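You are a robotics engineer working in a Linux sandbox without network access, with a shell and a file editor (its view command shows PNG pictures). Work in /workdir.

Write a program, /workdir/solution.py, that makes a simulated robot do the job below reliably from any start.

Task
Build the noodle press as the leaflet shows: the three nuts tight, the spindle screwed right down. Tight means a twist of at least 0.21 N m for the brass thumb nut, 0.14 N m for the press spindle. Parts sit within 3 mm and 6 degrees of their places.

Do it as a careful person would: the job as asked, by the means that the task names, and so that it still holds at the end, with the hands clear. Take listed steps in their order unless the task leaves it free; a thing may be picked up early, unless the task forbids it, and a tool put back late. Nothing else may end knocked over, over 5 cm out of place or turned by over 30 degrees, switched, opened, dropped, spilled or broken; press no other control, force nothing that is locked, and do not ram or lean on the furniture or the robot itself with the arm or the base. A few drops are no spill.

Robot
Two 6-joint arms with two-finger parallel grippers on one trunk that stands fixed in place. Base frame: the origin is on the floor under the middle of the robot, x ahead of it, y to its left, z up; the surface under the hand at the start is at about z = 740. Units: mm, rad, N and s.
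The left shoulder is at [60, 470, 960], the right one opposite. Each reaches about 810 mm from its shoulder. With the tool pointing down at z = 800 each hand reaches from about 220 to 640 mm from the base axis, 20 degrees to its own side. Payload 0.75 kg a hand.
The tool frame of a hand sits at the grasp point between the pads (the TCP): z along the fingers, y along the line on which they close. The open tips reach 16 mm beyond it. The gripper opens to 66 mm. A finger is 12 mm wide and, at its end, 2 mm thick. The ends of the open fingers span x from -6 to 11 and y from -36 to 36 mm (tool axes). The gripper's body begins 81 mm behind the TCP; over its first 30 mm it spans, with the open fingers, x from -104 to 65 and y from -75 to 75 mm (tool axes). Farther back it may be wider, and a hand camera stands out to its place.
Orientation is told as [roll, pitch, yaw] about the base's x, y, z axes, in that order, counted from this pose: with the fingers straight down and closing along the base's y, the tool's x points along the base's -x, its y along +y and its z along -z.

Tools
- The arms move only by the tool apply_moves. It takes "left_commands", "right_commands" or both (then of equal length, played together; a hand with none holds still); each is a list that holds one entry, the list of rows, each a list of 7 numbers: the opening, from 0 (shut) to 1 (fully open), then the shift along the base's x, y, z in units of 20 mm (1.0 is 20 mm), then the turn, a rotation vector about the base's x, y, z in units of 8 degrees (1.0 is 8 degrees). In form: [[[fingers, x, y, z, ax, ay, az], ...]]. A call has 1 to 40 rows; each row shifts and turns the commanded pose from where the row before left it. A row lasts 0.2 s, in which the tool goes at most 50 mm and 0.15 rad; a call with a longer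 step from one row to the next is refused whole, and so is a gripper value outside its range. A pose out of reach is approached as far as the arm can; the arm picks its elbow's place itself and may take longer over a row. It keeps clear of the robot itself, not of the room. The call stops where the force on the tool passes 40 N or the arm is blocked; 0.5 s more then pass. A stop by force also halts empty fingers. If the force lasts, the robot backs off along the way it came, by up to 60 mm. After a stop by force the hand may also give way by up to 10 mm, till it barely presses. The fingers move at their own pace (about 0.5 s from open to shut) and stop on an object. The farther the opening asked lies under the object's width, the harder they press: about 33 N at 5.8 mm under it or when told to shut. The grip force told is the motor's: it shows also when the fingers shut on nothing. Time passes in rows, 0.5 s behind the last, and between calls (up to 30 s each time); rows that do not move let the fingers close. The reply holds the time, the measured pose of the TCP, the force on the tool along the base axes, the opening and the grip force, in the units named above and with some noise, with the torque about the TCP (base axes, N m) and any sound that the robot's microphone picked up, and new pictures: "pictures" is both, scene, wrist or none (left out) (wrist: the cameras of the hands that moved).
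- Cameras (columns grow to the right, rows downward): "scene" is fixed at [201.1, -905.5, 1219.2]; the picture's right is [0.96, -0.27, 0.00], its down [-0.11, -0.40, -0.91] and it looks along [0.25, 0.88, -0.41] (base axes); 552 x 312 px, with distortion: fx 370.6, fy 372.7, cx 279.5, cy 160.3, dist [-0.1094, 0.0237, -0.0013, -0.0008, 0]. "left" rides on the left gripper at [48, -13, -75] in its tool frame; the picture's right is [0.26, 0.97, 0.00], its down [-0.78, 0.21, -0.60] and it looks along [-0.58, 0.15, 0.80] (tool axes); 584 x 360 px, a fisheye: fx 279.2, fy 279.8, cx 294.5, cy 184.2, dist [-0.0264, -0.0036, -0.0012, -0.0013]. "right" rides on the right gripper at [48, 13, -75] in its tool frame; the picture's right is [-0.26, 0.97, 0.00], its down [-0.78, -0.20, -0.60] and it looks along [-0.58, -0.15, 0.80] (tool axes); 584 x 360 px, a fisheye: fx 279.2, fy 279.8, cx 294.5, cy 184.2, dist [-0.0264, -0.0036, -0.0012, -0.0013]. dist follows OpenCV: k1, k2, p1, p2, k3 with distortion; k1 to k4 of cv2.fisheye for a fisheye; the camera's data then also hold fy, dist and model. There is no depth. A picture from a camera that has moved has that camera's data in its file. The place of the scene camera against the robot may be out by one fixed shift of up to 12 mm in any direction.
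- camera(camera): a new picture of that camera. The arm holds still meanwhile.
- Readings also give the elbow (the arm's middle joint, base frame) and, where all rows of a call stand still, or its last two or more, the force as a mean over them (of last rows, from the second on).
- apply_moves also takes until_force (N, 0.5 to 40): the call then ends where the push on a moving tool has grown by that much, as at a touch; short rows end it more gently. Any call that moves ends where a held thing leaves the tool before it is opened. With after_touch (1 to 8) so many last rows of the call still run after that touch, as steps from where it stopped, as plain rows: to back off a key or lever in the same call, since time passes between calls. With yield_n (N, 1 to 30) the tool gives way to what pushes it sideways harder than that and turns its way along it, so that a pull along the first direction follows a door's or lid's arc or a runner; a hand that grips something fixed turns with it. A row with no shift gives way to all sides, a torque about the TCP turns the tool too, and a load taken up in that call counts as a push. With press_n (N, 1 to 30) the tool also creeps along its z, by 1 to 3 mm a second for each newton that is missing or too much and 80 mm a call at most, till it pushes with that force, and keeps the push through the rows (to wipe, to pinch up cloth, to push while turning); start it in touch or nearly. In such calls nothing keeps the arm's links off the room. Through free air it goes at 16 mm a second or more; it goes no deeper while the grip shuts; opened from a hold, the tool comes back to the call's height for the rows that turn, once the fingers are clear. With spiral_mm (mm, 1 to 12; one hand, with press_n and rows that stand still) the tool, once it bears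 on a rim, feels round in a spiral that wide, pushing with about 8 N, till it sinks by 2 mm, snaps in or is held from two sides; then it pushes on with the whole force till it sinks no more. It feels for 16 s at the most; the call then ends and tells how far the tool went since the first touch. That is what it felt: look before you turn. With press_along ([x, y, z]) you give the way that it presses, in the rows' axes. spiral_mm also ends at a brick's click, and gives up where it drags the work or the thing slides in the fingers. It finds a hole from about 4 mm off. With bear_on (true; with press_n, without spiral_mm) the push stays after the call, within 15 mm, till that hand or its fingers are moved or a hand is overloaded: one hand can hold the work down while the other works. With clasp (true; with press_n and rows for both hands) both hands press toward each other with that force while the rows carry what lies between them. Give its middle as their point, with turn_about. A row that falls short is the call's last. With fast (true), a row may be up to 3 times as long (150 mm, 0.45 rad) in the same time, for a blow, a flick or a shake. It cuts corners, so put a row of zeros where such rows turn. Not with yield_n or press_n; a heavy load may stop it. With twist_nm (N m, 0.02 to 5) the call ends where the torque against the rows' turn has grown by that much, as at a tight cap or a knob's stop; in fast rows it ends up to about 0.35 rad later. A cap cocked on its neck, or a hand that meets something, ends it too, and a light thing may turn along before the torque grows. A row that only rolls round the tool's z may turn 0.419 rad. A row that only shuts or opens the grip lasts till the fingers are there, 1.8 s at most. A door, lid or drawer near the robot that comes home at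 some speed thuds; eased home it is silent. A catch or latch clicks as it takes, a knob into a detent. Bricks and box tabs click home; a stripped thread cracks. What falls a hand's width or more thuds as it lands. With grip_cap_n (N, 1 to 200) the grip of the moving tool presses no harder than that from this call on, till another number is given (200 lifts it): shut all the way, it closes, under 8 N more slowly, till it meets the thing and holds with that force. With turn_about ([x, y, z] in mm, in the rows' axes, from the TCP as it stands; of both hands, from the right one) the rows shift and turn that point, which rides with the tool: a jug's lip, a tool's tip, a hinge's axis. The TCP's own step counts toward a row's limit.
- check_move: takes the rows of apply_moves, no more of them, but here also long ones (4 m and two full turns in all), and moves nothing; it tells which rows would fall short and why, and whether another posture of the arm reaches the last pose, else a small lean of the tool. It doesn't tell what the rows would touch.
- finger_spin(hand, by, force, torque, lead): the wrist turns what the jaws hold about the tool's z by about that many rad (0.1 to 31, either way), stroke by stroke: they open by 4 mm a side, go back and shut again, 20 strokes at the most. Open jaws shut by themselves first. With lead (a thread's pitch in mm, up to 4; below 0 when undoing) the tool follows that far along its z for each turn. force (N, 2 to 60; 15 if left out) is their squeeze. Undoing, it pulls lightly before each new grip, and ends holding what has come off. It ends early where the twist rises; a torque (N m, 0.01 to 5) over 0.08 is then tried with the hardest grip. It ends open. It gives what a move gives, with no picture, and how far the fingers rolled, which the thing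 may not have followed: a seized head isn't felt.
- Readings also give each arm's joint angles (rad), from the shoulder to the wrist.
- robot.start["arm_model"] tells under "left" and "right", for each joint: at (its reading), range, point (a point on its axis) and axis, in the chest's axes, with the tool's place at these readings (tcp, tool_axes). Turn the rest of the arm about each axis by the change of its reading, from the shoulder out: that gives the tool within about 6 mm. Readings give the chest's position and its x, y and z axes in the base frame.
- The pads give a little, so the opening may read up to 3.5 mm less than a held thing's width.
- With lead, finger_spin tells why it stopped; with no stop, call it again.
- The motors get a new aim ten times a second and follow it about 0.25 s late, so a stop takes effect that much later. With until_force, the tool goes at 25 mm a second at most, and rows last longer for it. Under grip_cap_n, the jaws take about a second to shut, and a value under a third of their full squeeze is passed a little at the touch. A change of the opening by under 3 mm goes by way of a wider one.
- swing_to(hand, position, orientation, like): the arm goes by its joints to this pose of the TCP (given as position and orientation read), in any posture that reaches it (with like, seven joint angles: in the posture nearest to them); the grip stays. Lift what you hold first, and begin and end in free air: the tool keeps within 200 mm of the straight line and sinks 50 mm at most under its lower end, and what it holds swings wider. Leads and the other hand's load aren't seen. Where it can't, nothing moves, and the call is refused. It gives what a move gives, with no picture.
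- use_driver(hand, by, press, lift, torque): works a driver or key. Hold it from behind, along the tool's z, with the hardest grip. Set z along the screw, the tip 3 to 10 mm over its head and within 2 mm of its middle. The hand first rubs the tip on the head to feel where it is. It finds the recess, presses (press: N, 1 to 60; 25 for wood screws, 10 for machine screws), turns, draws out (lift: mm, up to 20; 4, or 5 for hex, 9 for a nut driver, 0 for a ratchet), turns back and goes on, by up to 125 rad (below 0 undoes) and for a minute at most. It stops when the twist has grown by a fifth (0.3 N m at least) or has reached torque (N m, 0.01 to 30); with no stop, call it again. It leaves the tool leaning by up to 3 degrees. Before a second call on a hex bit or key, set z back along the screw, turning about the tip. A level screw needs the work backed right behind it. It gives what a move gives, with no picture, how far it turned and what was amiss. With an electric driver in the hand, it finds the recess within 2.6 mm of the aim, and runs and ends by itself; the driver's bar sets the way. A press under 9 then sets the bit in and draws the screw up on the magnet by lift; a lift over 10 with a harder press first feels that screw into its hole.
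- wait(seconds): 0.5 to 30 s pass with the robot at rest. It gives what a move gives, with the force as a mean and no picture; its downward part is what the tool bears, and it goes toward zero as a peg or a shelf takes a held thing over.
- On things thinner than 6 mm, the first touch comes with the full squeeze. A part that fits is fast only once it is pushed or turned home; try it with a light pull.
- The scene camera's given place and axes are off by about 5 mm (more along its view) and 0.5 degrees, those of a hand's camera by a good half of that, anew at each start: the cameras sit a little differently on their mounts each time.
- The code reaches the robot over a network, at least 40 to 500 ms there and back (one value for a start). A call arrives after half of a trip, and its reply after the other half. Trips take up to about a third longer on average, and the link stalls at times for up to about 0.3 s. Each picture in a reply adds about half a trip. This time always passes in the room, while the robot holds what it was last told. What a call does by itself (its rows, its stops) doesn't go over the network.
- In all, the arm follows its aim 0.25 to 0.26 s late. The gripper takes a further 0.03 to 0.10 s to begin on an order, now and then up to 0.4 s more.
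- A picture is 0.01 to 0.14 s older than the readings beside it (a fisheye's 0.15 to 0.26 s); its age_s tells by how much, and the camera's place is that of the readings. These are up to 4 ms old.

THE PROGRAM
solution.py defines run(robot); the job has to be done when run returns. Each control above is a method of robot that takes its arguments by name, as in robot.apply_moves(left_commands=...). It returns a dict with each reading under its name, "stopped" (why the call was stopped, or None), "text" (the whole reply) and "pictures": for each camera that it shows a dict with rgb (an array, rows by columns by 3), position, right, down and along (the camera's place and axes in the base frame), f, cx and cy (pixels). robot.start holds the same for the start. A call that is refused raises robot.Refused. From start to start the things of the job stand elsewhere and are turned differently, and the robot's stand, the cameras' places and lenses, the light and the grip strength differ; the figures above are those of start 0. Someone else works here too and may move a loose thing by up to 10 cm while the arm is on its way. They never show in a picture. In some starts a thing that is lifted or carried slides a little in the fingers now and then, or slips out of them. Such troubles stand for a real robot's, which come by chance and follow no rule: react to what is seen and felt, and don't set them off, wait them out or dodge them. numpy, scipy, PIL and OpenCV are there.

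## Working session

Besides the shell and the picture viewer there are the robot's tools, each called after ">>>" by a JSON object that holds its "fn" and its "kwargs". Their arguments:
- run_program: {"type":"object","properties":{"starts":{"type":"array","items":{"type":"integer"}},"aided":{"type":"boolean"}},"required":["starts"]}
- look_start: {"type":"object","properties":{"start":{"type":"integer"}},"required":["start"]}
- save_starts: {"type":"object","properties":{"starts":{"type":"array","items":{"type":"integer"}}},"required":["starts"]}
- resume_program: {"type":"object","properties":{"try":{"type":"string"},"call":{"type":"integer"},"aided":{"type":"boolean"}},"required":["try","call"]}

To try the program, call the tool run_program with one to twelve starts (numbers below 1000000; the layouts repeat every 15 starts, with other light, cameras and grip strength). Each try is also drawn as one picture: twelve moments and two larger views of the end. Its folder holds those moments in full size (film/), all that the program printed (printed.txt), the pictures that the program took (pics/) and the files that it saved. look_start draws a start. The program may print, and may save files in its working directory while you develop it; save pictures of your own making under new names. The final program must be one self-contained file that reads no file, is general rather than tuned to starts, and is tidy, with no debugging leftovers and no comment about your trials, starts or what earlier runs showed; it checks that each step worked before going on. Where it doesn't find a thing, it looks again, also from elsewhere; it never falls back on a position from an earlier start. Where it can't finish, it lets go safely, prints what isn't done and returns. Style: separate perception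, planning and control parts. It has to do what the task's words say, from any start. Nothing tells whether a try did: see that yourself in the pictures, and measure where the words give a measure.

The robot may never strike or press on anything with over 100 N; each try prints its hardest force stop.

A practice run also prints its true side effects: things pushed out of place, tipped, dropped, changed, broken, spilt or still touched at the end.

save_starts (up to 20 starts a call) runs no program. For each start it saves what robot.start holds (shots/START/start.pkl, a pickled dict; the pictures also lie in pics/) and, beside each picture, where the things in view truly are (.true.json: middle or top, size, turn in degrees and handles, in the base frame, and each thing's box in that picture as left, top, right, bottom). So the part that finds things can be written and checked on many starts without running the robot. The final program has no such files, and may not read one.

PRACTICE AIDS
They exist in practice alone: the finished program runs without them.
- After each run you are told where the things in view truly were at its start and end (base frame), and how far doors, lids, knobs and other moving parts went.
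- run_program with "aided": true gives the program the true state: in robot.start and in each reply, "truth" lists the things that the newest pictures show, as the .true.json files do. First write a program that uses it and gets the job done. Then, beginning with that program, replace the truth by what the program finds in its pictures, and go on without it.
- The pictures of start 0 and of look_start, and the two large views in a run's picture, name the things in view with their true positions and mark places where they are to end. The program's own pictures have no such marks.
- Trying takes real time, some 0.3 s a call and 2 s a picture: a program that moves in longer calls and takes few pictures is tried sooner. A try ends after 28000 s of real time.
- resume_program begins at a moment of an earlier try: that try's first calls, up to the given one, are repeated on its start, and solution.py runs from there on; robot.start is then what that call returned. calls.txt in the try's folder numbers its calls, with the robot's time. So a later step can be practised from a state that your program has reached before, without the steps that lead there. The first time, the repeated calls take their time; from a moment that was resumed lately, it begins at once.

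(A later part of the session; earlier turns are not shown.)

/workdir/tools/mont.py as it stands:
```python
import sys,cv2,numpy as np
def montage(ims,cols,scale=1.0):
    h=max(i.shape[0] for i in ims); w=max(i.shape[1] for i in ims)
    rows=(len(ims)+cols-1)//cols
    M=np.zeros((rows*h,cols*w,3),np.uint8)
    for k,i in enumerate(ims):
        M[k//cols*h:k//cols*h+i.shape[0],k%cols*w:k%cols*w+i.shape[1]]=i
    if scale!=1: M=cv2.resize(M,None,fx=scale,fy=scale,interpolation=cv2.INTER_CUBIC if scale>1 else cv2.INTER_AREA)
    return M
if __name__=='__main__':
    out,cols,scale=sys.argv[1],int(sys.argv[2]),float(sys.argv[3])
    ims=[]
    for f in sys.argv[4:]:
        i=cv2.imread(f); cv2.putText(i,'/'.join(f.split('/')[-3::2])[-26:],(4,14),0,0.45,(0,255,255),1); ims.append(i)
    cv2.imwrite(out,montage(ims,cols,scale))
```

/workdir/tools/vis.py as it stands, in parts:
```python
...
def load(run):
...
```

```bash
cd /workdir; cat tools/shapes.py tools/vis.py tools/ba.py
```

```text
exec(open('/workdir/tools/vis.py').read())
I3=np.eye(3)
class Cyl:
    def __init__(s,r,z0,z1,bore=0,r1=None,bore1=None,at=(0,0,0),R=I3,n=24,m=6,rims='abcd',zb=None):
        s.r0,s.r1,s.z0,s.z1=r,(r if r1 is None else r1),z0,z1
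        s.b0,s.b1=bore,(bore if bore1 is None else bore1); s.at=np.array(at,float); s.R=R; s.n=n; s.m=m; s.rims=rims
        s.zb=z0 if zb is None else zb
    def edges(s,eye):
        e=(eye-s.at)@s.R; a=(np.arange(s.n)+.5)*2*np.pi/s.n
        U=np.stack([np.cos(a),np.sin(a),0*a],1); W=np.stack([-np.sin(a),np.cos(a),0*a],1); P=[];T=[]
        for k,r,z in (('a',s.r0,s.z0),('b',s.r1,s.z1),('c',s.b0,s.zb),('d',s.b1,s.z1)):
            if k in s.rims and r>0: P.append(U*r+[0,0,z]); T.append(W)
        if s.m:
            k=(s.r1-s.r0)/(s.z1-s.z0); d=np.hypot(e[0],e[1]); c=np.clip((s.r0+k*(e[2]-s.z0))/d,-1,1)
            f=(np.arange(s.m)+.5)/s.m
            for sg in (1,-1):
                t=np.arctan2(e[1],e[0])+sg*np.arccos(c); u=np.array([np.cos(t),np.sin(t),0])
                A=u*s.r0+[0,0,s.z0];B=u*s.r1+[0,0,s.z1]
                P.append(A+f[:,None]*(B-A)+(1e4 if abs(c)>=1 else 0)); T.append(np.tile((B-A)/np.linalg.norm(B-A),(s.m,1)))
        return np.vstack(P)@s.R.T+s.at,np.vstack(T)@s.R.T
    @staticmethod
    def span(o,d,r0,r1,z0,z1,lo,hi):
        k=(r1-r0)/(z1-z0); ro=r0+k*(o[:,2]-z0); kd=k*d[:,2]
        a=d[:,0]**2+d[:,1]**2-kd**2; b=o[:,0]*d[:,0]+o[:,1]*d[:,1]-ro*kd; c=o[:,0]**2+o[:,1]**2-ro**2
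        a=np.where(abs(a)<1e-9,1e-9,a); D=b*b-a*c; q=np.sqrt(np.maximum(D,0)); t1=(-b-q)/a; t2=(-b+q)/a
        l=np.where(a>0,t1,np.where(kd>0,t1,-np.inf)); h=np.where(a>0,t2,np.where(kd>0,np.inf,t2))
        return np.maximum(l,lo),np.where(D<0,-np.inf,np.minimum(h,hi))
    def hides(s,P,eye,eps=0.15):
        o=(P-s.at)@s.R; d=(eye-s.at)@s.R-o; L=np.linalg.norm(d,axis=1); d=d/L[:,None]
        dz=np.where(abs(d[:,2])<1e-9,1e-9,d[:,2]); ta=(s.z0+eps-o[:,2])/dz; tb=(s.z1-eps-o[:,2])/dz
        lo=np.maximum(np.minimum(ta,tb),0); hi=np.minimum(np.maximum(ta,tb),L)
        l,h=s.span(o,d,s.r0-eps,s.r1-eps,s.z0,s.z1,lo,hi); hit=h>l
        if s.b1>0:
            l2,h2=s.span(o,d,s.b0+eps,s.b1+eps,s.zb,s.z1,l,h); hit&=~((l2<=l)&(h2>=h))
        return hit
class Bar:
    def __init__(s,lo,hi,R=I3,n=(6,0,0)):
        s.lo=np.array(lo,float); s.hi=np.array(hi,float); s.R=R; s.n=n
    def edges(s,eye):
        P=[];T=[]
        for ax,n in enumerate(s.n):
            if not n: continue
            f=(np.arange(n)+.5)/n; o=[i for i in range(3) if i!=ax]
            for u in (s.lo,s.hi):
                for w in (s.lo,s.hi):
                    p=np.zeros((n,3)); p[:,ax]=s.lo[ax]+f*(s.hi[ax]-s.lo[ax]); p[:,o[0]]=u[o[0]]; p[:,o[1]]=w[o[1]]
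                    P.append(p); T.append(np.tile(I3[ax],(n,1)))
        return np.vstack(P)@s.R.T,np.vstack(T)@s.R.T
    def hides(s,P,eye,eps=0.15):
        o=P@s.R; d=eye@s.R-o; d=np.where(abs(d)<1e-9,1e-9,d); a=(s.lo+eps-o)/d; b=(s.hi-eps-o)/d
        return np.minimum(np.maximum(a,b).min(1),1)>np.maximum(np.minimum(a,b).max(1),0)
D0=dict(fr=95,fh=12,fri=35,fro=38,frh=3,R=72,rod=4,tip=3.2,top=149,
 d0=34,d1=44.5,dh=23,di1=42.5,di0=32,dzb=2, sr=9,sb=5,
 hri=28.5,hro=37,hw=8,he=12,hb=5, bhub=15,bhb=6,bw=8,bh=10,be=12,beh=12,bb=5.5,
 cr=28,cb=25,cf=33,cf0=26,cf1=30, pr=24,ph=10,ps=8, nr=14.2,nb=4,nh=14.6,
 xs=5,xz=32,xr=10.5,xh=6,xhz=54,xl=50, lx=165,ly=140,bz=10, rx=150,ry=150)
ANG=np.radians([90,210,330])
def shape(name,D):
    g=type('D',(),D)
    ears=[(g.R*np.cos(a),g.R*np.sin(a),0) for a in ANG]
    if name=='iron press foot':
        return [Cyl(g.fr,0,g.fh,n=90,m=0),Cyl(g.fro,g.fh,g.fh+g.frh,g.fri,n=30,m=0,rims='d')]+[Cyl(g.rod,g.fh,g.top-1,at=e,n=8,m=14,rims='a') for e in ears]+[Cyl(g.tip,g.top-1,g.top,at=e,n=10,m=0,rims='b') for e in ears]
    if name=='catch dish': return [Cyl(g.d0,0,g.dh,g.di0,g.d1,g.di1,n=48,m=3,zb=g.dzb)]
    if name=='long steel sleeve': return [Cyl(g.sr,0,60,g.sb,n=16,m=8)]
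    if name=='short black sleeve': return [Cyl(g.sr,0,45,g.sb,n=16,m=8)]
    if name=='red cup holder': return [Cyl(g.hro,0,8,g.hri,n=48,m=0)]+[Cyl(g.he,0,8,g.hb,at=e,n=16,m=0) for e in ears]+[Bar((g.hro-2,-g.hw,0),(g.R-g.he+3,g.hw,8),Rz(a)) for a in ANG]
    if name=='blue bridge': return [Cyl(g.bhub,0,24,g.bhb,n=20,m=3)]+[Cyl(g.be,0,g.beh,g.bb,at=e,n=16,m=2) for e in ears]+[Bar((g.bhub-3,-g.bw,0),(g.R-g.be+3,g.bw,g.bh),Rz(a),(8,0,0)) for a in ANG]
    if name=='brass noodle cup': return [Cyl(g.cr,0,50,g.cb,n=40,m=10,rims='abd'),Cyl(g.cf,g.cf0,g.cf1,g.cr,n=40,m=1,rims='ab')]
    if name=='piston': return [Cyl(g.pr,0,g.ph,n=36,m=2),Cyl(g.ps,g.ph,62,n=16,m=8)]
    if name=='brass thumb nut': return [Cyl(g.nr,0,g.nh,g.nb,n=20,m=2)]
    if name=='press spindle': return [Cyl(g.xs,0,g.xz,n=10,m=5),Cyl(g.xr,g.xz,64,n=20,m=5),Cyl(g.xh,-g.xl,g.xl,at=(0,0,g.xhz),R=Rx(np.pi/2),n=10,m=16)]
    if name=='lboard': return [Bar((-g.lx,-g.ly,0),(g.lx,g.ly,g.bz),n=(30,30,0))]
    if name=='rboard': return [Bar((-g.rx,-g.ry,0),(g.rx,g.ry,g.bz),n=(30,30,0))]
class Obj:
    def __init__(s,name,p,R): s.name=name; s.p=np.array(p,float); s.R=R
    def edges(s,eye,D):
        e=(eye-s.p)@s.R; E=[x.edges(e) for x in shape(s.name,D)]
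        return np.vstack([a for a,b in E])@s.R.T+s.p,np.vstack([b for a,b in E])@s.R.T
    def hides(s,P,eye,D):
        e=(eye-s.p)@s.R; Q=(P-s.p)@s.R; h=np.zeros(len(P),bool)
        for x in shape(s.name,D): h|=x.hides(Q,e)
        return h
def from_truth(t):
    R=Rz(np.radians(t['yaw'])); c=np.array(t['centre']); p=c-[0,0,t['size'][2]/2]
    if t['name'] in('red cup holder','blue bridge'): p=p-R@[0,18,0]
    if t['tilt']==0: p[2]=t['foot_top_z'][0]
    return Obj(t['name'],p,R)
def finger_mask(v):
    m=np.zeros(v.rgb.shape[:2],np.uint8)
    A=np.array([(0,145),(205,82),(210,125),(150,240),(105,360),(0,360)]); B=np.array([(385,130),(584,235),(584,360),(400,360),(365,165)])
    for P in (A,B):
        if v.hand=='right': P=np.array([589,0])+P*[-1,1]
        cv2.fillPoly(m,[P.astype(np.int32)],1)
    y,x=np.mgrid[:360,:584]; m[np.hypot(x-292,y-180)>284]=1; m[:3]=m[-3:]=1
    return m
def normals(v,P,T):
    u=v.proj(P); t=v.proj(P+T*0.1)-u; L=np.linalg.norm(t,axis=1)+1e-9; t/=L[:,None]
    return u,np.stack([-t[:,1],t[:,0]],1),t
def profile(v,u,n,t,L,step=0.5):
    s=np.arange(-L-1,L+1.01,step); out=0
    for w in (-1.2,0,1.2):
        q=(u[:,None]+n[:,None]*s[None,:,None]+t[:,None]*w).astype(np.float32)
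        out=out+cv2.remap(v.img,q[...,0],q[...,1],cv2.INTER_CUBIC,borderMode=cv2.BORDER_REPLICATE)/3
    g=np.linalg.norm(out[:,2:]-out[:,:-2],axis=2)/(2*step)
    return s[1:-1],g
def nearest_edge(v,u,n,t,L,sig,g0=4.):
    s,g=profile(v,u,n,t,L); pk=(g[:,1:-1]>=g[:,2:])&(g[:,1:-1]>g[:,:-2]); gi=g[:,1:-1]; si=s[1:-1]
    sc=np.where(pk,gi/(gi+4*g0)*np.exp(-.5*(si/sig)**2),0); j=sc.argmax(1); i=np.arange(len(u))
    a,b,c=g[i,j],g[i,j+1],g[i,j+2]; off=0.5*(a-c)/np.minimum(a-2*b+c,-1e-6)*0.5
    w=np.where(sc[i,j]>0,b*b/(b*b+(2*g0)**2),0)
    return si[j]+np.clip(off,-.5,.5),w
def inside(v,u):
    if not hasattr(v,'mask'): v.mask=finger_mask(v)
    k=np.round(u).astype(int); ok=(k[:,0]>=0)&(k[:,0]<584)&(k[:,1]>=0)&(k[:,1]<360)
    ok[ok]=v.mask[k[ok,1],k[ok,0]]==0
    return ok
def visible(v,o,objs,D):
    P,T=o.edges(v.p,D); ok=inside(v,v.proj(P))&(P[:,2]<2000)
    for b in objs:
        if ok.any() and (b is o or 'board' not in b.name): ok[ok]=~b.hides(P[ok],v.p,D)
    return P,T,ok
def overlay(v,objs,D,sc=1):
    im=cv2.resize(v.rgb[...,::-1],None,fx=sc,fy=sc,interpolation=cv2.INTER_CUBIC).copy()
    for o in objs:
        P,T,ok=visible(v,o,objs,D)
        for q in (v.proj(P[ok])+.5)*sc-.5: cv2.circle(im,(int(q[0]*8),int(q[1]*8)),6,(0,255,0),-1,cv2.LINE_AA,3)
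    return im
exec(open('/workdir/tools/mont.py').read().split('if __name__')[0])
import numpy as np, cv2, pickle
from scipy.spatial.transform import Rotation as Rot
exec(open('/workdir/tools/base.py').read())
def expm(v): return Rot.from_rotvec(v).as_matrix()
class View:
    def __init__(s,pic):
        s.rgb=np.asarray(pic['rgb']); s.p=np.array(pic['position'],float)
        R=np.array([pic['right'],pic['down'],pic['along']],float).T; u,_,vt=np.linalg.svd(R); s.R=u@vt
        s.p0,s.R0=s.p.copy(),s.R.copy()
        s.f=np.array([pic['f'],pic['fy']]); s.c=np.array([pic['cx'],pic['cy']]); s.k=np.array(pic['dist'])
        s.img=cv2.GaussianBlur(np.sqrt(s.rgb.astype(np.float32)+6)*16,(0,0),0.6)
    def proj(s,P,p=None,R=None):
        C=(P-(s.p if p is None else p))@(s.R if R is None else R)
        r=np.hypot(C[...,0],C[...,1])+1e-9; t=np.arctan2(r,C[...,2]); t2=np.minimum(t,1.4)**2; k=s.k
        d=t*(1+t2*(k[0]+t2*(k[1]+t2*(k[2]+t2*k[3]))))
        return C[...,:2]*(d/r)[...,None]*s.f+s.c
    def rays(s,uv):
        m=(np.asarray(uv,float)-s.c)/s.f; d=np.linalg.norm(m,axis=-1)+1e-12; t=d.copy(); k=s.k
        for _ in range(8):
            t2=t*t; t=d/(1+t2*(k[0]+t2*(k[1]+t2*(k[2]+t2*k[3]))))
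        return np.concatenate([m*(np.sin(t)/d)[...,None],np.cos(t)[...,None]],-1)@s.R.T
    def hit(s,uv,z):
        d=s.rays(uv); return s.p+d*((z-s.p[2])/d[...,2])[...,None]
    def ortho(s,x0,x1,y0,y1,z,res=0.5):
        X,Y=np.meshgrid(np.arange(x1,x0,-res),np.arange(y1,y0,-res),indexing='ij')
        uv=s.proj(np.stack([X,Y,np.full_like(X,z)],-1)).astype(np.float32)
        return cv2.remap(s.rgb,uv[...,0],uv[...,1],cv2.INTER_CUBIC)
def load(run):
    L=pickle.load(open(run+'/log.pkl','rb')); out=[]; last=None
    for e in L:
        r=e[-1]
        if 'left_position' in r: last=r
        for h,pic in (r.get('pictures') or {}).items():
            if h=='scene': continue
            v=View(pic); v.hand=h; v.read=last; v.truth=r.get('truth'); v.q=q6(last,h); out.append(v)
    return out
exec(open('/workdir/tools/shapes.py').read())
from scipy.optimize import minimize
import scipy.sparse as sp
def tool(v): return np.array(v.read[v.hand+'_position']),rpy2R(v.read[v.hand+'_orientation'])
def orient(v):
    if not hasattr(v,'J'):
        inside(v,np.zeros((1,2)))
        b=cv2.GaussianBlur(v.img,(0,0),1.); gx=cv2.Sobel(b,-1,1,0)/8; gy=cv2.Sobel(b,-1,0,1)/8
        J=np.stack([(gx*gx-gy*gy).sum(2),2*(gx*gy).sum(2)],-1)/((gx*gx+gy*gy).sum(2)+100)[...,None]; J[v.mask>0]=0; v.J=J
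    return v.J
def coarse(v,objs,D,span=24,blurs=(2.5,1.2)):
    a=[visible(v,o,[o],D) for o in objs]
    P=np.vstack([p[k] for p,t,k in a]);T=np.vstack([t[k] for p,t,k in a])
    if len(P)<30: return
    u,n,t=normals(v,P,T); w=np.minimum(np.linalg.norm(v.proj(P+T)-u,axis=1),2)
    def sc(u,n,J):
        j=cv2.remap(J,u[...,0].astype(np.float32),u[...,1].astype(np.float32),1)
        return ((j[...,0]*(n[:,0]**2-n[:,1]**2)+j[...,1]*2*n[:,0]*n[:,1])*w).sum(-1)
    J=cv2.GaussianBlur(orient(v),(0,0),2.5); g=np.arange(-span,span+1,2.); S=np.array([(a,b) for a in g for b in g])
    s=S[sc(u[None]+S[:,None],n,J).argmax()]
    v.R=v.R@expm([s[1]/280,-s[0]/280,0]); p0,R0_=v.p,v.R; c=np.median(P,0)
    def put(y):
        dR=expm(y[:3]*0.01); v.R=dR@R0_; v.p=c+dR@(p0-c)+y[3:]*2
    y=np.zeros(6)
    for bl in blurs:
        J=cv2.GaussianBlur(orient(v),(0,0),bl)
        def f(y):
            put(y); return -sc(v.proj(P)[None],n,J)[0]+0.5*(y@y)
        y=minimize(f,y,method='Powell',options=dict(xtol=.05,ftol=1e-3)).x
    put(y)
def dproj(v,P,n):
    u=v.proj(P); return np.stack([((v.proj(P+0.01*I3[i])-u)*n).sum(1)/0.01 for i in range(3)],1)
def bundle(V,objs,D,keys,sig,free_tilt=(),prior=0.3):
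    nv,no,nk=len(V),len(objs),len(keys); N=6*nv+6*no+nk; H=np.zeros((N,N)); b=np.zeros(N); res=[]
    dep={o.name:[] for o in objs}
    for o in objs:
        if not dep[o.name]:
            e=np.array([100,50,1000.]); P0=o.edges(e,D)[0]
            dep[o.name]=[k for k in keys if np.abs(o.edges(e,{**D,k:D[k]+.1})[0]-P0).max()>1e-6]
    for i,v in enumerate(V):
        v.stat=[0,0]
        for j,o in enumerate(objs):
            P,T,ok=visible(v,o,objs,D)
            if ok.sum()<5: continue
            Pk=P[ok]; u,n,t=normals(v,Pk,T[ok]); d,w=nearest_edge(v,u,n,t,max(2,int(2.5*sig+.5)),sig)
            px=280/np.linalg.norm(Pk-v.p,axis=1)
            w=w/(1+(d/(0.6*sig))**2)/0.5**2*np.minimum(px,1)**2; G=dproj(v,Pk,n); res.append(d[w>.5]); v.stat[0]+=(w>1).sum(); v.stat[1]+=len(w)
            A=[-np.cross(Pk-v.p,G),-G,np.cross(Pk-o.p,G),G]; idx=list(range(6*i,6*i+6))+list(range(6*nv+6*j,6*nv+6*j+6))
            for k in dep[o.name]:
                A.append((((o.edges(v.p,{**D,k:D[k]+.01})[0][ok]-Pk)/.01)*G).sum(1)[:,None]); idx.append(6*nv+6*no+keys.index(k))
            A=np.hstack(A); H[np.ix_(idx,idx)]+=A.T@(A*w[:,None]); b[idx]+=A.T@(w*d)
    dg=np.concatenate([np.tile([1/.02**2]*3+[1/5.**2]*3,nv),np.zeros(6*no),np.full(nk,1/2.**2)])
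    for j,o in enumerate(objs):
        k=6*nv+6*j
        if o.name in free_tilt: dg[k:k+6]=[100,100,100,.1,.1,.1]; continue
        dg[k:k+6]=[1e10,1e10,100,.01,.01,1e6]
        if hasattr(o,'p0'): dg[k+3:k+5]=1/prior**2; b[k+3:k+5]+=(o.p0-o.p)[:2]/prior**2
    x=np.linalg.solve(H+np.diag(dg),b)
    for i,v in enumerate(V):
        v.R=expm(x[6*i:6*i+3])@v.R; v.p=v.p+x[6*i+3:6*i+6]; v.H=H[6*i:6*i+6,6*i:6*i+6]
    for j,o in enumerate(objs): k=6*nv+6*j; o.R=expm(x[k:k+3])@o.R; o.p=o.p+x[k+3:k+6]
    for k,dx in zip(keys,x[6*nv+6*no:]): D[k]+=dx
    return np.std(np.concatenate(res))
def err(v):
    p,R=tool(v); dR=v.R@v.R0.T
    return np.degrees(R.T@Rot.from_matrix(dR).as_rotvec()), v.p+dR@(p-v.p0)-p
```

```bash
cd /workdir; cat tools/mont.py tools/truecam.py tools/lay2.py; python3 tools/lay2.py; ls view | head -100; ls shots/0 shots/0/pics; cat shots/0/pics/000_scene.true.json | head -c 2500
```

```text
import sys,cv2,numpy as np
def montage(ims,cols,scale=1.0):
    h=max(i.shape[0] for i in ims); w=max(i.shape[1] for i in ims)
    rows=(len(ims)+cols-1)//cols
    M=np.zeros((rows*h,cols*w,3),np.uint8)
    for k,i in enumerate(ims):
        M[k//cols*h:k//cols*h+i.shape[0],k%cols*w:k%cols*w+i.shape[1]]=i
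    if scale!=1: M=cv2.resize(M,None,fx=scale,fy=scale,interpolation=cv2.INTER_CUBIC if scale>1 else cv2.INTER_AREA)
    return M
if __name__=='__main__':
    out,cols,scale=sys.argv[1],int(sys.argv[2]),float(sys.argv[3])
    ims=[]
    for f in sys.argv[4:]:
        i=cv2.imread(f); cv2.putText(i,'/'.join(f.split('/')[-3::2])[-26:],(4,14),0,0.45,(0,255,255),1); ims.append(i)
    cv2.imwrite(out,montage(ims,cols,scale))
exec(open('/workdir/tools/ba.py').read())
import sys
D=pickle.load(open('view/cam2.pkl','rb'))[2]; D.update(rod=3.9,frh=2,sr=8.9)
def setq(v,dq,dp=np.zeros(3)):
    p0,R0_=fk(v.hand,v.qq); p1,R1=fk(v.hand,v.qq+dq); dR=R1@R0_.T; v.R=dR@v.R0; v.p=p0+dR@(v.p0-p0)+dp
for run in sys.argv[1:]:
    V=load(run)
    T={}
    for v in V:
        for t in v.truth: T[(t['name'],tuple(t['centre']))]=t
    objs=[from_truth(t) for t in T.values() if t['tilt']==0 and 'board' not in t['name']]
    for o in objs:
        if o.name not in ('red cup holder','blue bridge'): o.p0=o.p.copy()
    for h in ['left','right']:
        W=[v for v in V if v.hand==h]; pts=[]
        for v in W:
            v.qq=v.q; a=[visible(v,o,[o],D) for o in objs]
            P=np.vstack([p[k] for p,t,k in a]);Tn=np.vstack([t[k] for p,t,k in a]); k=np.linalg.norm(P-v.p,axis=1)<450
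            P,Tn=P[k][::2],Tn[k][::2]; u,n,t=normals(v,P,Tn)
            pts.append((P,np.stack([n[:,0]**2-n[:,1]**2,2*n[:,0]*n[:,1]],1)))
        def score(x,JJ):
            s=0
            for v,(P,n2),J in zip(W,pts,JJ):
                if not len(P): continue
                setq(v,x[:6],x[6:]); u=v.proj(P).astype(np.float32); s+=(cv2.remap(J,u[None,:,0],u[None,:,1],1)[0]*n2).sum()
            return s
        JJ=[cv2.GaussianBlur(orient(v),(0,0),4) for v in W]
        g=np.radians(np.arange(-6,6.1,1.5)); best=max(((score(np.array([0,0,0,a,b,c,0,0,0]),JJ),a,b,c) for a in g for b in g for c in g[1::2]))
        x=np.array([0,0,0,*best[1:],0,0,0]); S=np.array([.01]*6+[2]*3)
        for bl in (4,2):
            JJ=[cv2.GaussianBlur(orient(v),(0,0),bl) for v in W]
            r=minimize(lambda y:-score(y*S,JJ),x/S,method='Powell',options=dict(xtol=.05,ftol=1e-3)); x=r.x*S
        for v in W: setq(v,x[:6],x[6:]); coarse(v,objs,D,span=8)
    for s in (2,1.5,1.2,1): e=bundle(V,objs,D,[],s,prior=0.15)
    print(run,e,[round(v.stat[0]/max(v.stat[1],1),1) for v in V].count(0.1))
    pickle.dump(dict(objs=[(o.name,o.p,o.R) for o in objs],cams=[dict(p=v.p,R=v.R,p0=v.p0,R0=v.R0,H=v.H,stat=v.stat,hand=v.hand,q=v.q,tool=tool(v),read={k:x for k,x in v.read.items() if k not in('pictures','truth','text')}) for v in V]),open(run+'/true.pkl','wb'))
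import json,sys,pickle,numpy as np
ab={'iron press foot':'FOOT','catch dish':'dish','long steel sleeve':'L','short black sleeve':'S','red cup holder':'hold','brass noodle cup':'cup','piston':'pis','blue bridge':'brg','brass thumb nut':'n','press spindle':'spi'}
for s in range(15):
    seen={}
    for c in ['scene','left','right']:
        for t in json.load(open(f'/workdir/shots/{s}/pics/000_{c}.true.json'))['things']:
            seen[(t['name'],tuple(t['centre']))]=t
    o=f'{s}:'
    for k in sorted(seen,key=lambda k:list(ab).index(k[0])):
        t=seen[k]; c=t['centre']
        o+=f" {ab[t['name']]}({c[0]:.0f},{c[1]:.0f}"+(f",t{t['tilt']}" if t['tilt'] else '')+')'
        if t['name']=='iron press foot': o+=f"y{t['yaw']:.0f} dR{np.hypot(c[0]-60,c[1]+470):.0f} dL{np.hypot(c[0]-60,c[1]-470):.0f}"
    print(o)
0: FOOT(475,5)y-89 dR631 dL623 dish(375,-298) L(434,130) L(478,160) L(665,204,t90) S(311,367) S(318,212) S(535,169) hold(542,387) cup(370,-415,t21) pis(317,432,t14) brg(540,-346) n(529,260) n(458,200) n(384,163) spi(462,-161)
1: FOOT(465,0)y-90 dR620 dL620 dish(339,-316) L(525,202) L(306,319) L(608,42) S(343,50) S(288,153) S(305,18) hold(528,399,t7) cup(383,-186) pis(364,174) brg(525,-382) n(479,190) n(464,255) n(423,162) spi(480,-169)
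2: FOOT(415,-50)y-90 dR550 dL630 dish(274,-429) L(288,184) L(388,200) L(274,356) S(470,375) S(343,114) S(391,322) hold(487,262) cup(255,-245) pis(382,389) brg(461,-364) n(562,145) n(482,128) n(416,152) spi(504,-213)
3: FOOT(475,-14)y-91 dR617 dL638 dish(362,-403) L(302,426) L(418,417) L(597,114) S(370,293) S(295,289) S(615,75) hold(539,269) cup(407,-175) pis(307,368) brg(606,-391) n(580,167) n(521,130) n(450,167) spi(540,-172)
4: FOOT(465,0)y-90 dR620 dL620 dish(386,-418,t17) L(409,277) L(473,452,t90) L(301,415) S(301,257) S(361,354) S(314,330) hold(554,322) cup(322,-216) pis(312,33) brg(559,-381) n(610,131,t19) n(518,209) n(439,134) spi(532,-152)
5: FOOT(457,-188)y-88 dR487 dL768 dish(384,-574) L(545,66) L(321,245,t90) L(327,-103) S(414,223) S(326,-169) S(608,74) hold(518,188) cup(359,-352) pis(408,-28) brg(530,-517) n(607,-125) n(527,6) n(457,62) spi(475,-392)
6: FOOT(438,-53)y-5 dR563 dL645 dish(299,-321) L(323,206) L(263,156) L(342,352) S(391,259) S(299,39) S(333,137) hold(487,262) cup(438,-293) pis(275,100) brg(518,-453) n(516,86) n(465,117) n(378,149) spi(523,-200)
7: FOOT(497,-57)y-87 dR601 dL685 dish(385,-351) L(358,116) L(351,64) L(351,219) S(442,111) S(420,52,t90) S(554,112) hold(580,291) cup(476,-226) pis(363,383,t14) brg(547,-387) n(639,98) n(595,148) n(454,179) spi(649,-222)
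8: FOOT(415,-50)y-90 dR550 dL630 dish(299,-400) L(285,141) L(369,414) L(412,238) S(341,115) S(415,380,t90) S(596,117,t52) hold(531,305) cup(294,-204) pis(288,383,t14) brg(467,-417) n(547,41) n(465,117) n(390,154) spi(470,-214)
9: FOOT(465,-100)y-90 dR549 dL699 dish(351,-391) L(304,133) L(419,357) L(430,263) S(531,337,t90) S(381,245) S(319,323) hold(537,212) cup(411,-252) pis(318,-43) brg(611,-460) n(509,28) n(418,128) n(387,57) spi(561,-272)
10: FOOT(465,0)y-90 dR620 dL620 dish(379,-385) L(426,404) L(367,355) L(297,290) S(467,422) S(303,0) S(368,181) hold(538,312) cup(308,-244) pis(327,440) brg(552,-392) n(611,205) n(482,131) n(451,204) spi(478,-147)
11: FOOT(465,-100)y-90 dR549 dL699 dish(396,-463) L(367,327) L(472,116) L(390,276) S(305,146) S(329,91) S(327,334) hold(525,291) cup(329,-299) pis(388,47) brg(597,-423) n(583,133) n(513,28) n(450,67) spi(563,-269)
12: FOOT(528,-91)y-95 dR602 dL731 dish(316,-452) L(436,198) L(314,-78) L(382,-86) S(353,-4,t90) S(366,124) S(316,289) hold(623,260) cup(345,-330) pis(301,139) brg(518,-385) n(590,96) n(521,132) n(450,67) spi(518,-276)
13: FOOT(484,-105)y-84 dR559 dL714 dish(417,-516,t15) L(385,347) L(333,18) L(308,282) S(398,249) S(290,-47) S(408,287) hold(536,246) cup(362,-274) pis(320,-161) brg(636,-432,t9) n(545,114) n(525,46) n(454,90) spi(560,-264)
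14: FOOT(493,-99)y89 dR570 dL715 dish(359,-420) L(628,170) L(358,-36) L(299,175) S(423,325) S(302,-23) S(490,55) hold(530,217) cup(338,-254) pis(320,38) brg(517,-452) n(599,115) n(486,111) n(443,72) spi(473,-280)
a.png
b.png
cam0.pkl
cam1.pkl
cam2.pkl
finger.pkl
shots/0:
pics
start.pkl

shots/0/pics:
000_left.json
000_left.png
000_left.true.json
000_right.json
000_right.png
000_right.true.json
000_scene.json
000_scene.png
000_scene.true.json
{"time_s": 0.0, "things": [{"name": "iron press foot", "centre": [475.0, 5.0, 814.0], "size": [190.0, 190.0, 149.0], "yaw": -89.0, "tilt": 0, "foot_top_z": [740.0, 889.0], "box": [249, 119, 316, 189]}, {"name": "catch dish", "centre": [375.0, -298.0, 761.0], "size": [89.0, 89.0, 23.0], "yaw": 93.0, "tilt": 0, "foot_top_z": [750.0, 773.0], "box": [256, 218, 299, 249]}, {"name": "long steel sleeve", "centre": [434.0, 130.0, 780.0], "size": [18.0, 18.0, 60.0], "yaw": -10.0, "tilt": 0, "foot_top_z": [750.0, 810.0], "box": [255, 137, 261, 157]}, {"name": "short black sleeve", "centre": [311.0, 367.0, 772.0], "size": [18.0, 18.0, 45.0], "yaw": -113.0, "tilt": 0, "foot_top_z": [750.0, 795.0], "box": [207, 121, 212, 135]}, {"name": "long steel sleeve", "centre": [478.0, 160.0, 780.0], "size": [18.0, 18.0, 60.0], "yaw": 1.0, "tilt": 0, "foot_top_z": [750.0, 810.0], "box": [266, 132, 272, 151]}, {"name": "short black sleeve", "centre": [318.0, 212.0, 772.0], "size": [18.0, 18.0, 45.0], "yaw": -77.0, "tilt": 0, "foot_top_z": [750.0, 795.0], "box": [214, 136, 220, 151]}, {"name": "long steel sleeve", "centre": [665.0, 204.0, 749.0], "size": [18.0, 18.0, 60.0], "yaw": 90.0, "tilt": 90, "foot_top_z": [737.0, 760.0], "box": [309, 137, 318, 143]}, {"name": "short black sleeve", "centre": [535.0, 169.0, 772.0], "size": [18.0, 18.0, 45.0], "yaw": -28.0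, "tilt": 0, "foot_top_z": [750.0, 795.0], "box": [282, 134, 288, 149]}, {"name": "red cup holder", "centre": [542.0, 387.0, 754.0], "size": [148.0, 130.0, 8.0], "yaw": -138.0, "tilt": 0, "foot_top_z": [750.0, 758.0], "box": [246, 117, 286, 130]}, {"name": "brass noodle cup", "centre": [370.0, -415.0, 773.0], "size": [66.0, 66.0, 50.0], "yaw": 146.0, "tilt": 21, "foot_top_z": [733.0, 813.0], "box": [274, 245, 311, 287]}, {"name": "piston", "centre": [317.0, 432.0, 776.0], "size": [48.0, 48.0, 62.0], "yaw": -110.0, "tilt": 14, "foot_top_z": [738.0, 813.0], "box": [204, 113, 217, 131]}, {"name": "blue bridge", "centre": [540.0, -346.0, 762.0], "size": [148.0, 130.0, 24.0], "yaw": -147.0, "tilt": 0, "foot_top_z": [750.0, 774.0], "box": [316, 210, 389, 252]}, {"name": "brass thumb nut", "centre": [529.0, 260.0, 757.0], "size": [29.0, 29.0, 15.0], "yaw": 90.0, "tilt": 0, "foot_top_z": [750.0, 765.0], "box": [272, 133, 280, 139]}, {"name": "brass thumb nut", "centre": [458.0, 200.0, 757.0], "size": [29.0, 29.0, 15.0], "yaw": 76.0, "tilt": 0, "foot_top_z": [750.0, 765.0]}, {"name": "brass thumb nut", "centre": [384.0, 163.0, 757.0], 
```

View /workdir/start0/pics/000_scene.png

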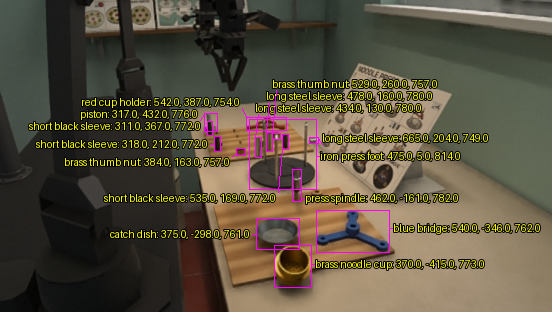

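```bash
cd /workdir; ls runs/005_start8/ runs/005_start8/pics | head -30; python3 tools/mont.py view/a.png 3 1 $(ls runs/005_start8/pics/*left.png | sed -n '1p;3p;6p;9p;12p;15p') $(ls runs/005_start8/pics/*right.png | sed -n '3p;6p;9p')
```

```text
runs/005_start8/:
calls.txt
film
film.png
log.pkl
pics
printed.txt
solution.py
true.pkl

runs/005_start8/pics:
000_left.json
000_left.png
000_right.json
000_right.png
000_scene.json
000_scene.png
003_right.json
003_right.png
006_right.json
006_right.png
008_right.json
008_right.png
011_right.json
011_right.png
013_right.json
013_right.png
015_right.json
015_right.png
018_right.json
```

View /workdir/view/a.png

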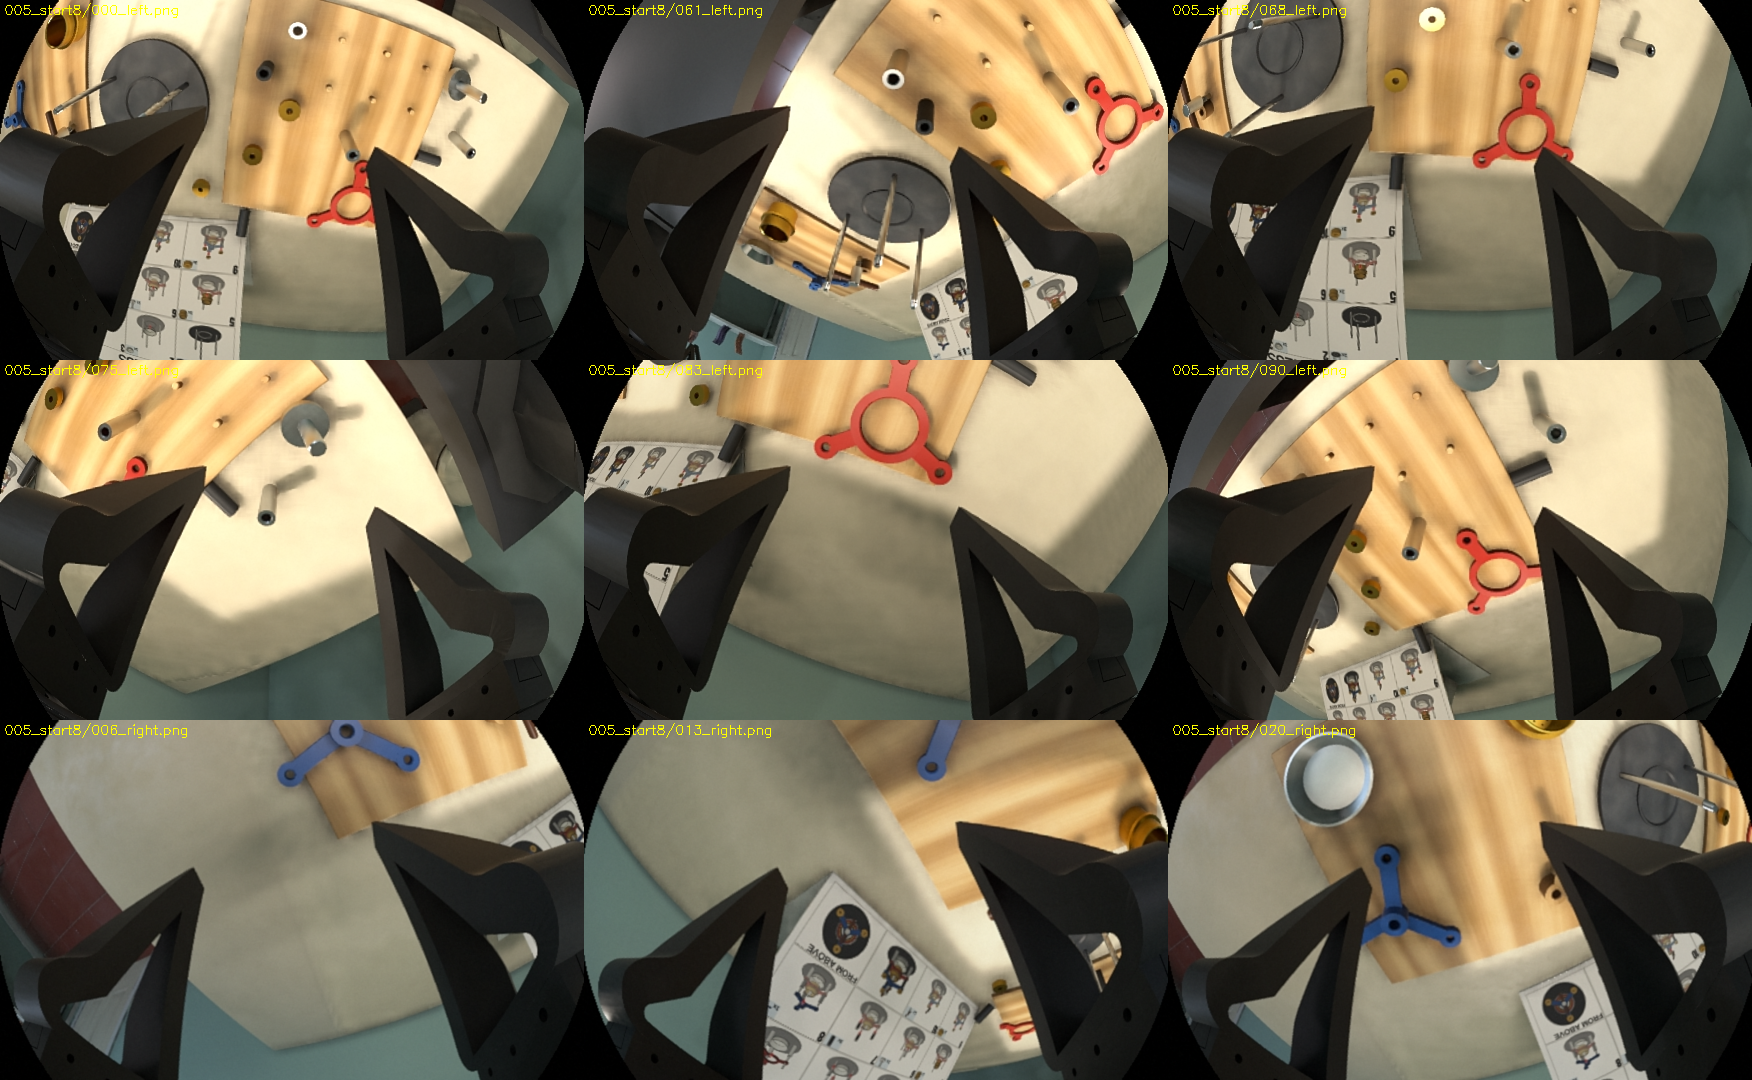

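```bash
cd /workdir; for d in runs/009_* runs/01[0-2]_*; do echo $d $(ls $d/pics/*.png | grep -v 000_ | xargs -n1 basename | sed 's/.png//' | tr '\n' ' '); done; python3 - <<'E'
import pickle,glob
seen=set()
for f in sorted(glob.glob('runs/0*/log.pkl')):
    for e in pickle.load(open(f,'rb')):
        r=e[-1]
        if r.get('stopped'):
            t=[l for l in r['text'].split('\n') if not l.startswith(('left_','right_','chest','time_s'))]
            k=r['stopped'][:25]
            if k not in seen: seen.add(k); print(f,e[0],{a:b for a,b in e[1].items() if 'comm' not in a},repr(r['stopped']),t)
E
```

```text
runs/009_start2 006_left 010_left 018_left 020_left 023_left 026_left 031_left 035_left 043_left 045_left 048_left 050_left 054_left 059_left 063_left
runs/009_start3
runs/009_start7 006_left 010_left
runs/009_start8 006_left 010_left 018_left 020_left 023_left 026_left 029_left 034_left 038_left 046_left 048_left 051_left 053_left 057_left 062_left 066_left 072_left 075_left 077_left 081_left
runs/010_start3 006_right 017_scene 020_right
runs/010_start7 004_left 005_scene 007_left 010_left 013_left 017_left 020_left 021_scene 023_left 027_left
runs/010_start8 006_left 010_left 018_left 020_left 023_left 026_left 029_left 031_left
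runs/011_start2 006_left 010_left 018_left 023_left 025_left 028_left 031_left 034_left 037_left
runs/011_start3 011_scene 013_scene 015_scene 017_scene 019_scene 022_right
runs/011_start7
runs/011_start8 006_left 010_left 016_left 021_left 024_left
runs/012_start2 006_left 010_left 012_left 016_left 021_left 027_left 031_left 033_left 037_left 042_left 048_left 052_left 054_left 058_left 063_left
runs/012_start3 006_right 010_right 012_right 016_right 021_right 023_right 028_right 032_right 034_right 037_right 043_right 045_right 050_right 054_right 056_right 059_right 064_right 070_right 074_right 076_right 080_right 085_right
runs/012_start7 004_left 006_left 009_left 012_left 016_left 019_left 022_left 025_left 028_left 030_left 034_left
runs/012_start8 006_left 010_left 012_left 019_left 025_left 027_left 035_left 043_left 050_left 058_left 066_left 073_left 081_left 084_left
runs/009_start2/log.pkl apply_moves {'until_force': 8} "stopped in row 10 (left hand): the force on the tool changed by as much as was asked; the commanded pose now lies on the row's line, as far along as the tool got" ["left joints allow a turn about the tool's z of: [2.967, -2.967]", "stopped in row 10 (left hand): the force on the tool changed by as much as was asked; the commanded pose now lies on the row's line, as far along as the tool got"]
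runs/009_start8/log.pkl apply_moves {'until_force': 8} "stopped in row 8 (left hand): the force on the tool changed by as much as was asked; the commanded pose now lies on the row's line, as far along as the tool got" ["left joints allow a turn about the tool's z of: [2.967, -2.967]", "stopped in row 8 (left hand): the force on the tool changed by as much as was asked; the commanded pose now lies on the row's line, as far along as the tool got"]
runs/009_start8/log.pkl apply_moves {'press_n': 6, 'spiral_mm': 5, 'press_along': [0, 0, -1]} 'stopped in row 2 (left hand): it sank and bears again, or is held from two sides; the commanded pose is now the measured one' ["left joints allow a turn about the tool's z of: [2.967, -2.967]", 'the left tool went since the first touch: [-6.2, 4.7, -12.5]', 'stopped in row 2 (left hand): it sank and bears again, or is held from two sides; the commanded pose is now the measured one']
runs/009_start8/log.pkl apply_moves {'until_force': 15} "stopped in row 4 (left hand): the force on the tool changed by as much as was asked; the commanded pose now lies on the row's line, as far along as the tool got" ["left joints allow a turn about the tool's z of: [2.967, -2.967]", "stopped in row 4 (left hand): the force on the tool changed by as much as was asked; the commanded pose now lies on the row's line, as far along as the tool got"]
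runs/010_start8/log.pkl apply_moves {'until_force': 5} "stopped in row 3 (left hand): the force on the tool changed by as much as was asked; the commanded pose now lies on the row's line, as far along as the tool got" ["left joints allow a turn about the tool's z of: [2.967, -2.967]", "stopped in row 3 (left hand): the force on the tool changed by as much as was asked; the commanded pose now lies on the row's line, as far along as the tool got"]
runs/010_start8/log.pkl finger_spin {'hand': 'left', 'by': 12, 'force': 15, 'torque': 0.3, 'lead': 1.25} 'the grip shut on nothing' ['heard: thud', 'fingers rolled: 2.618', 'strokes: 2', 'stopped: the grip shut on nothing']
runs/010_start8/log.pkl finger_spin {'hand': 'left', 'by': 12, 'force': 15, 'torque': 0.3, 'lead': 1.25} 'it turns too hard, or the strokes slip, at about 0.15 N m' ['fingers rolled: 1.257', 'strokes: 4', 'stopped: it turns too hard, or the strokes slip, at about 0.15 N m']
runs/010_start8/log.pkl finger_spin {'hand': 'left', 'by': 12, 'force': 15, 'torque': 0.3, 'lead': 1.25} 'the arm has no room for the strokes' ['fingers rolled: 2.059', 'strokes: 5', 'stopped: the arm has no room for the strokes']basename: missing operand
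Try 'basename --help' for more information.
basename: missing operand
Try 'basename --help' for more information.
```

```bash
cd /workdir; python3 tools/mont.py view/b.png 4 0.8 $(for i in 1 3 4 5 6 7 9 10 11 12 13 14; do echo shots/$i/pics/000_left.png; done)
```

```text
(no output)
```

View /workdir/view/b.png

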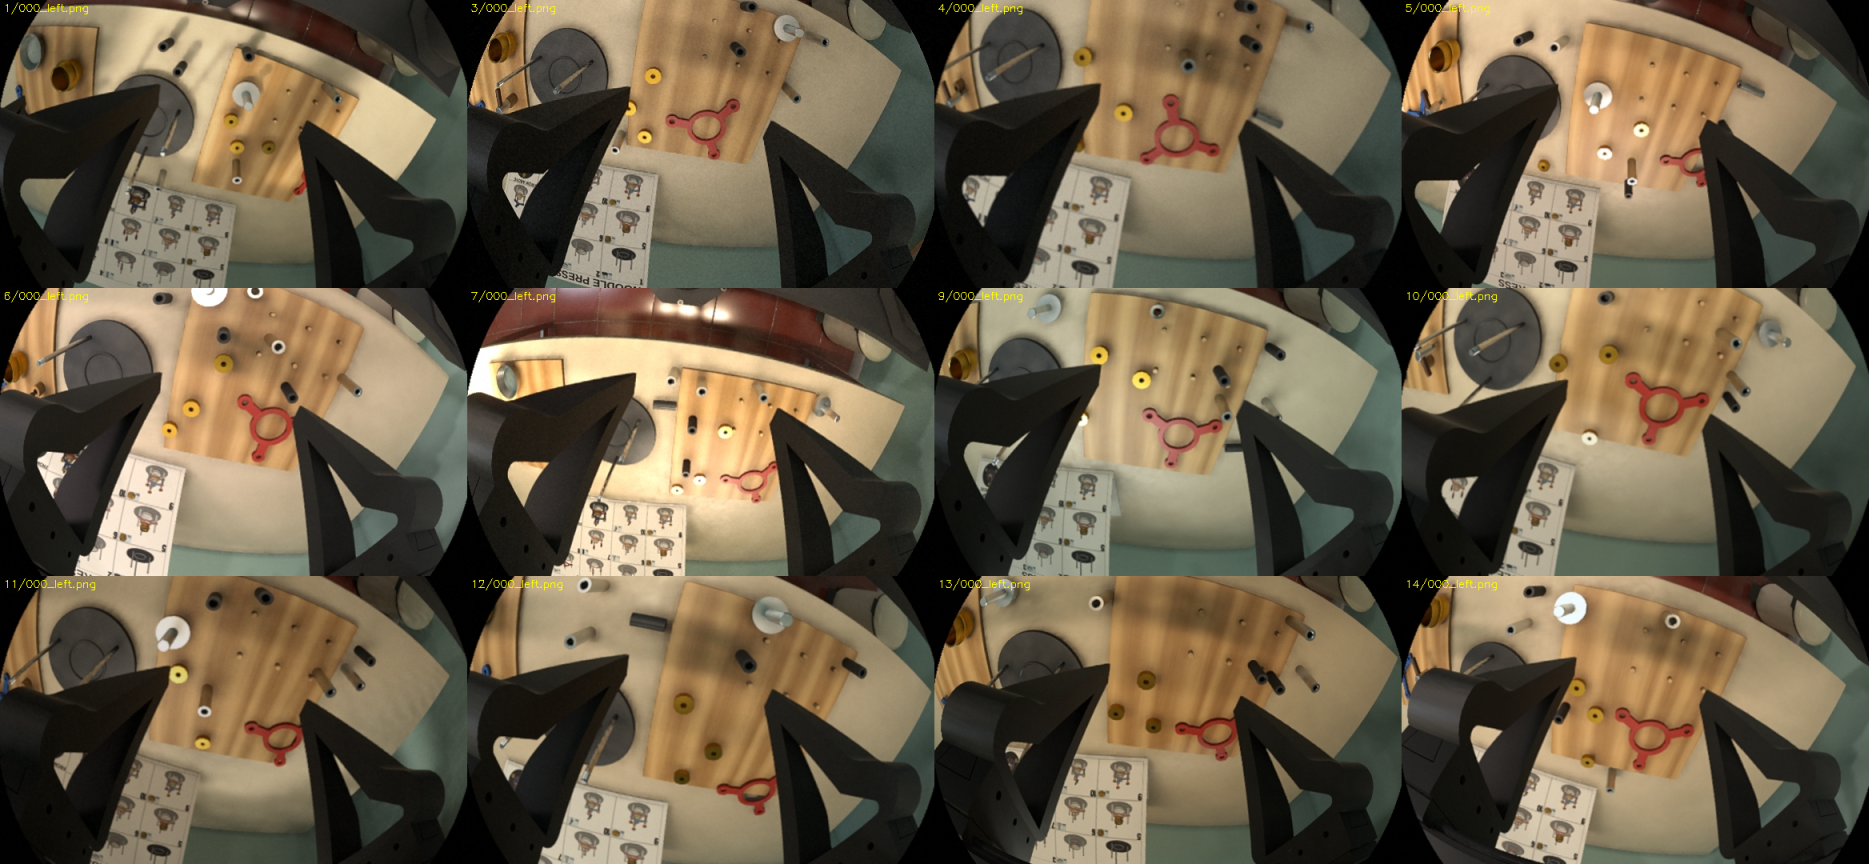

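```bash
cd /workdir; python3 tools/mont.py view/a.png 3 1 runs/009_start8/pics/{010,018,023,046,048}_left.png runs/011_start2/pics/{018,028}_left.png runs/012_start2/pics/{012,054}_left.png runs/012_start3/pics/{012,056,076}_right.png
```

```text
(no output)
```

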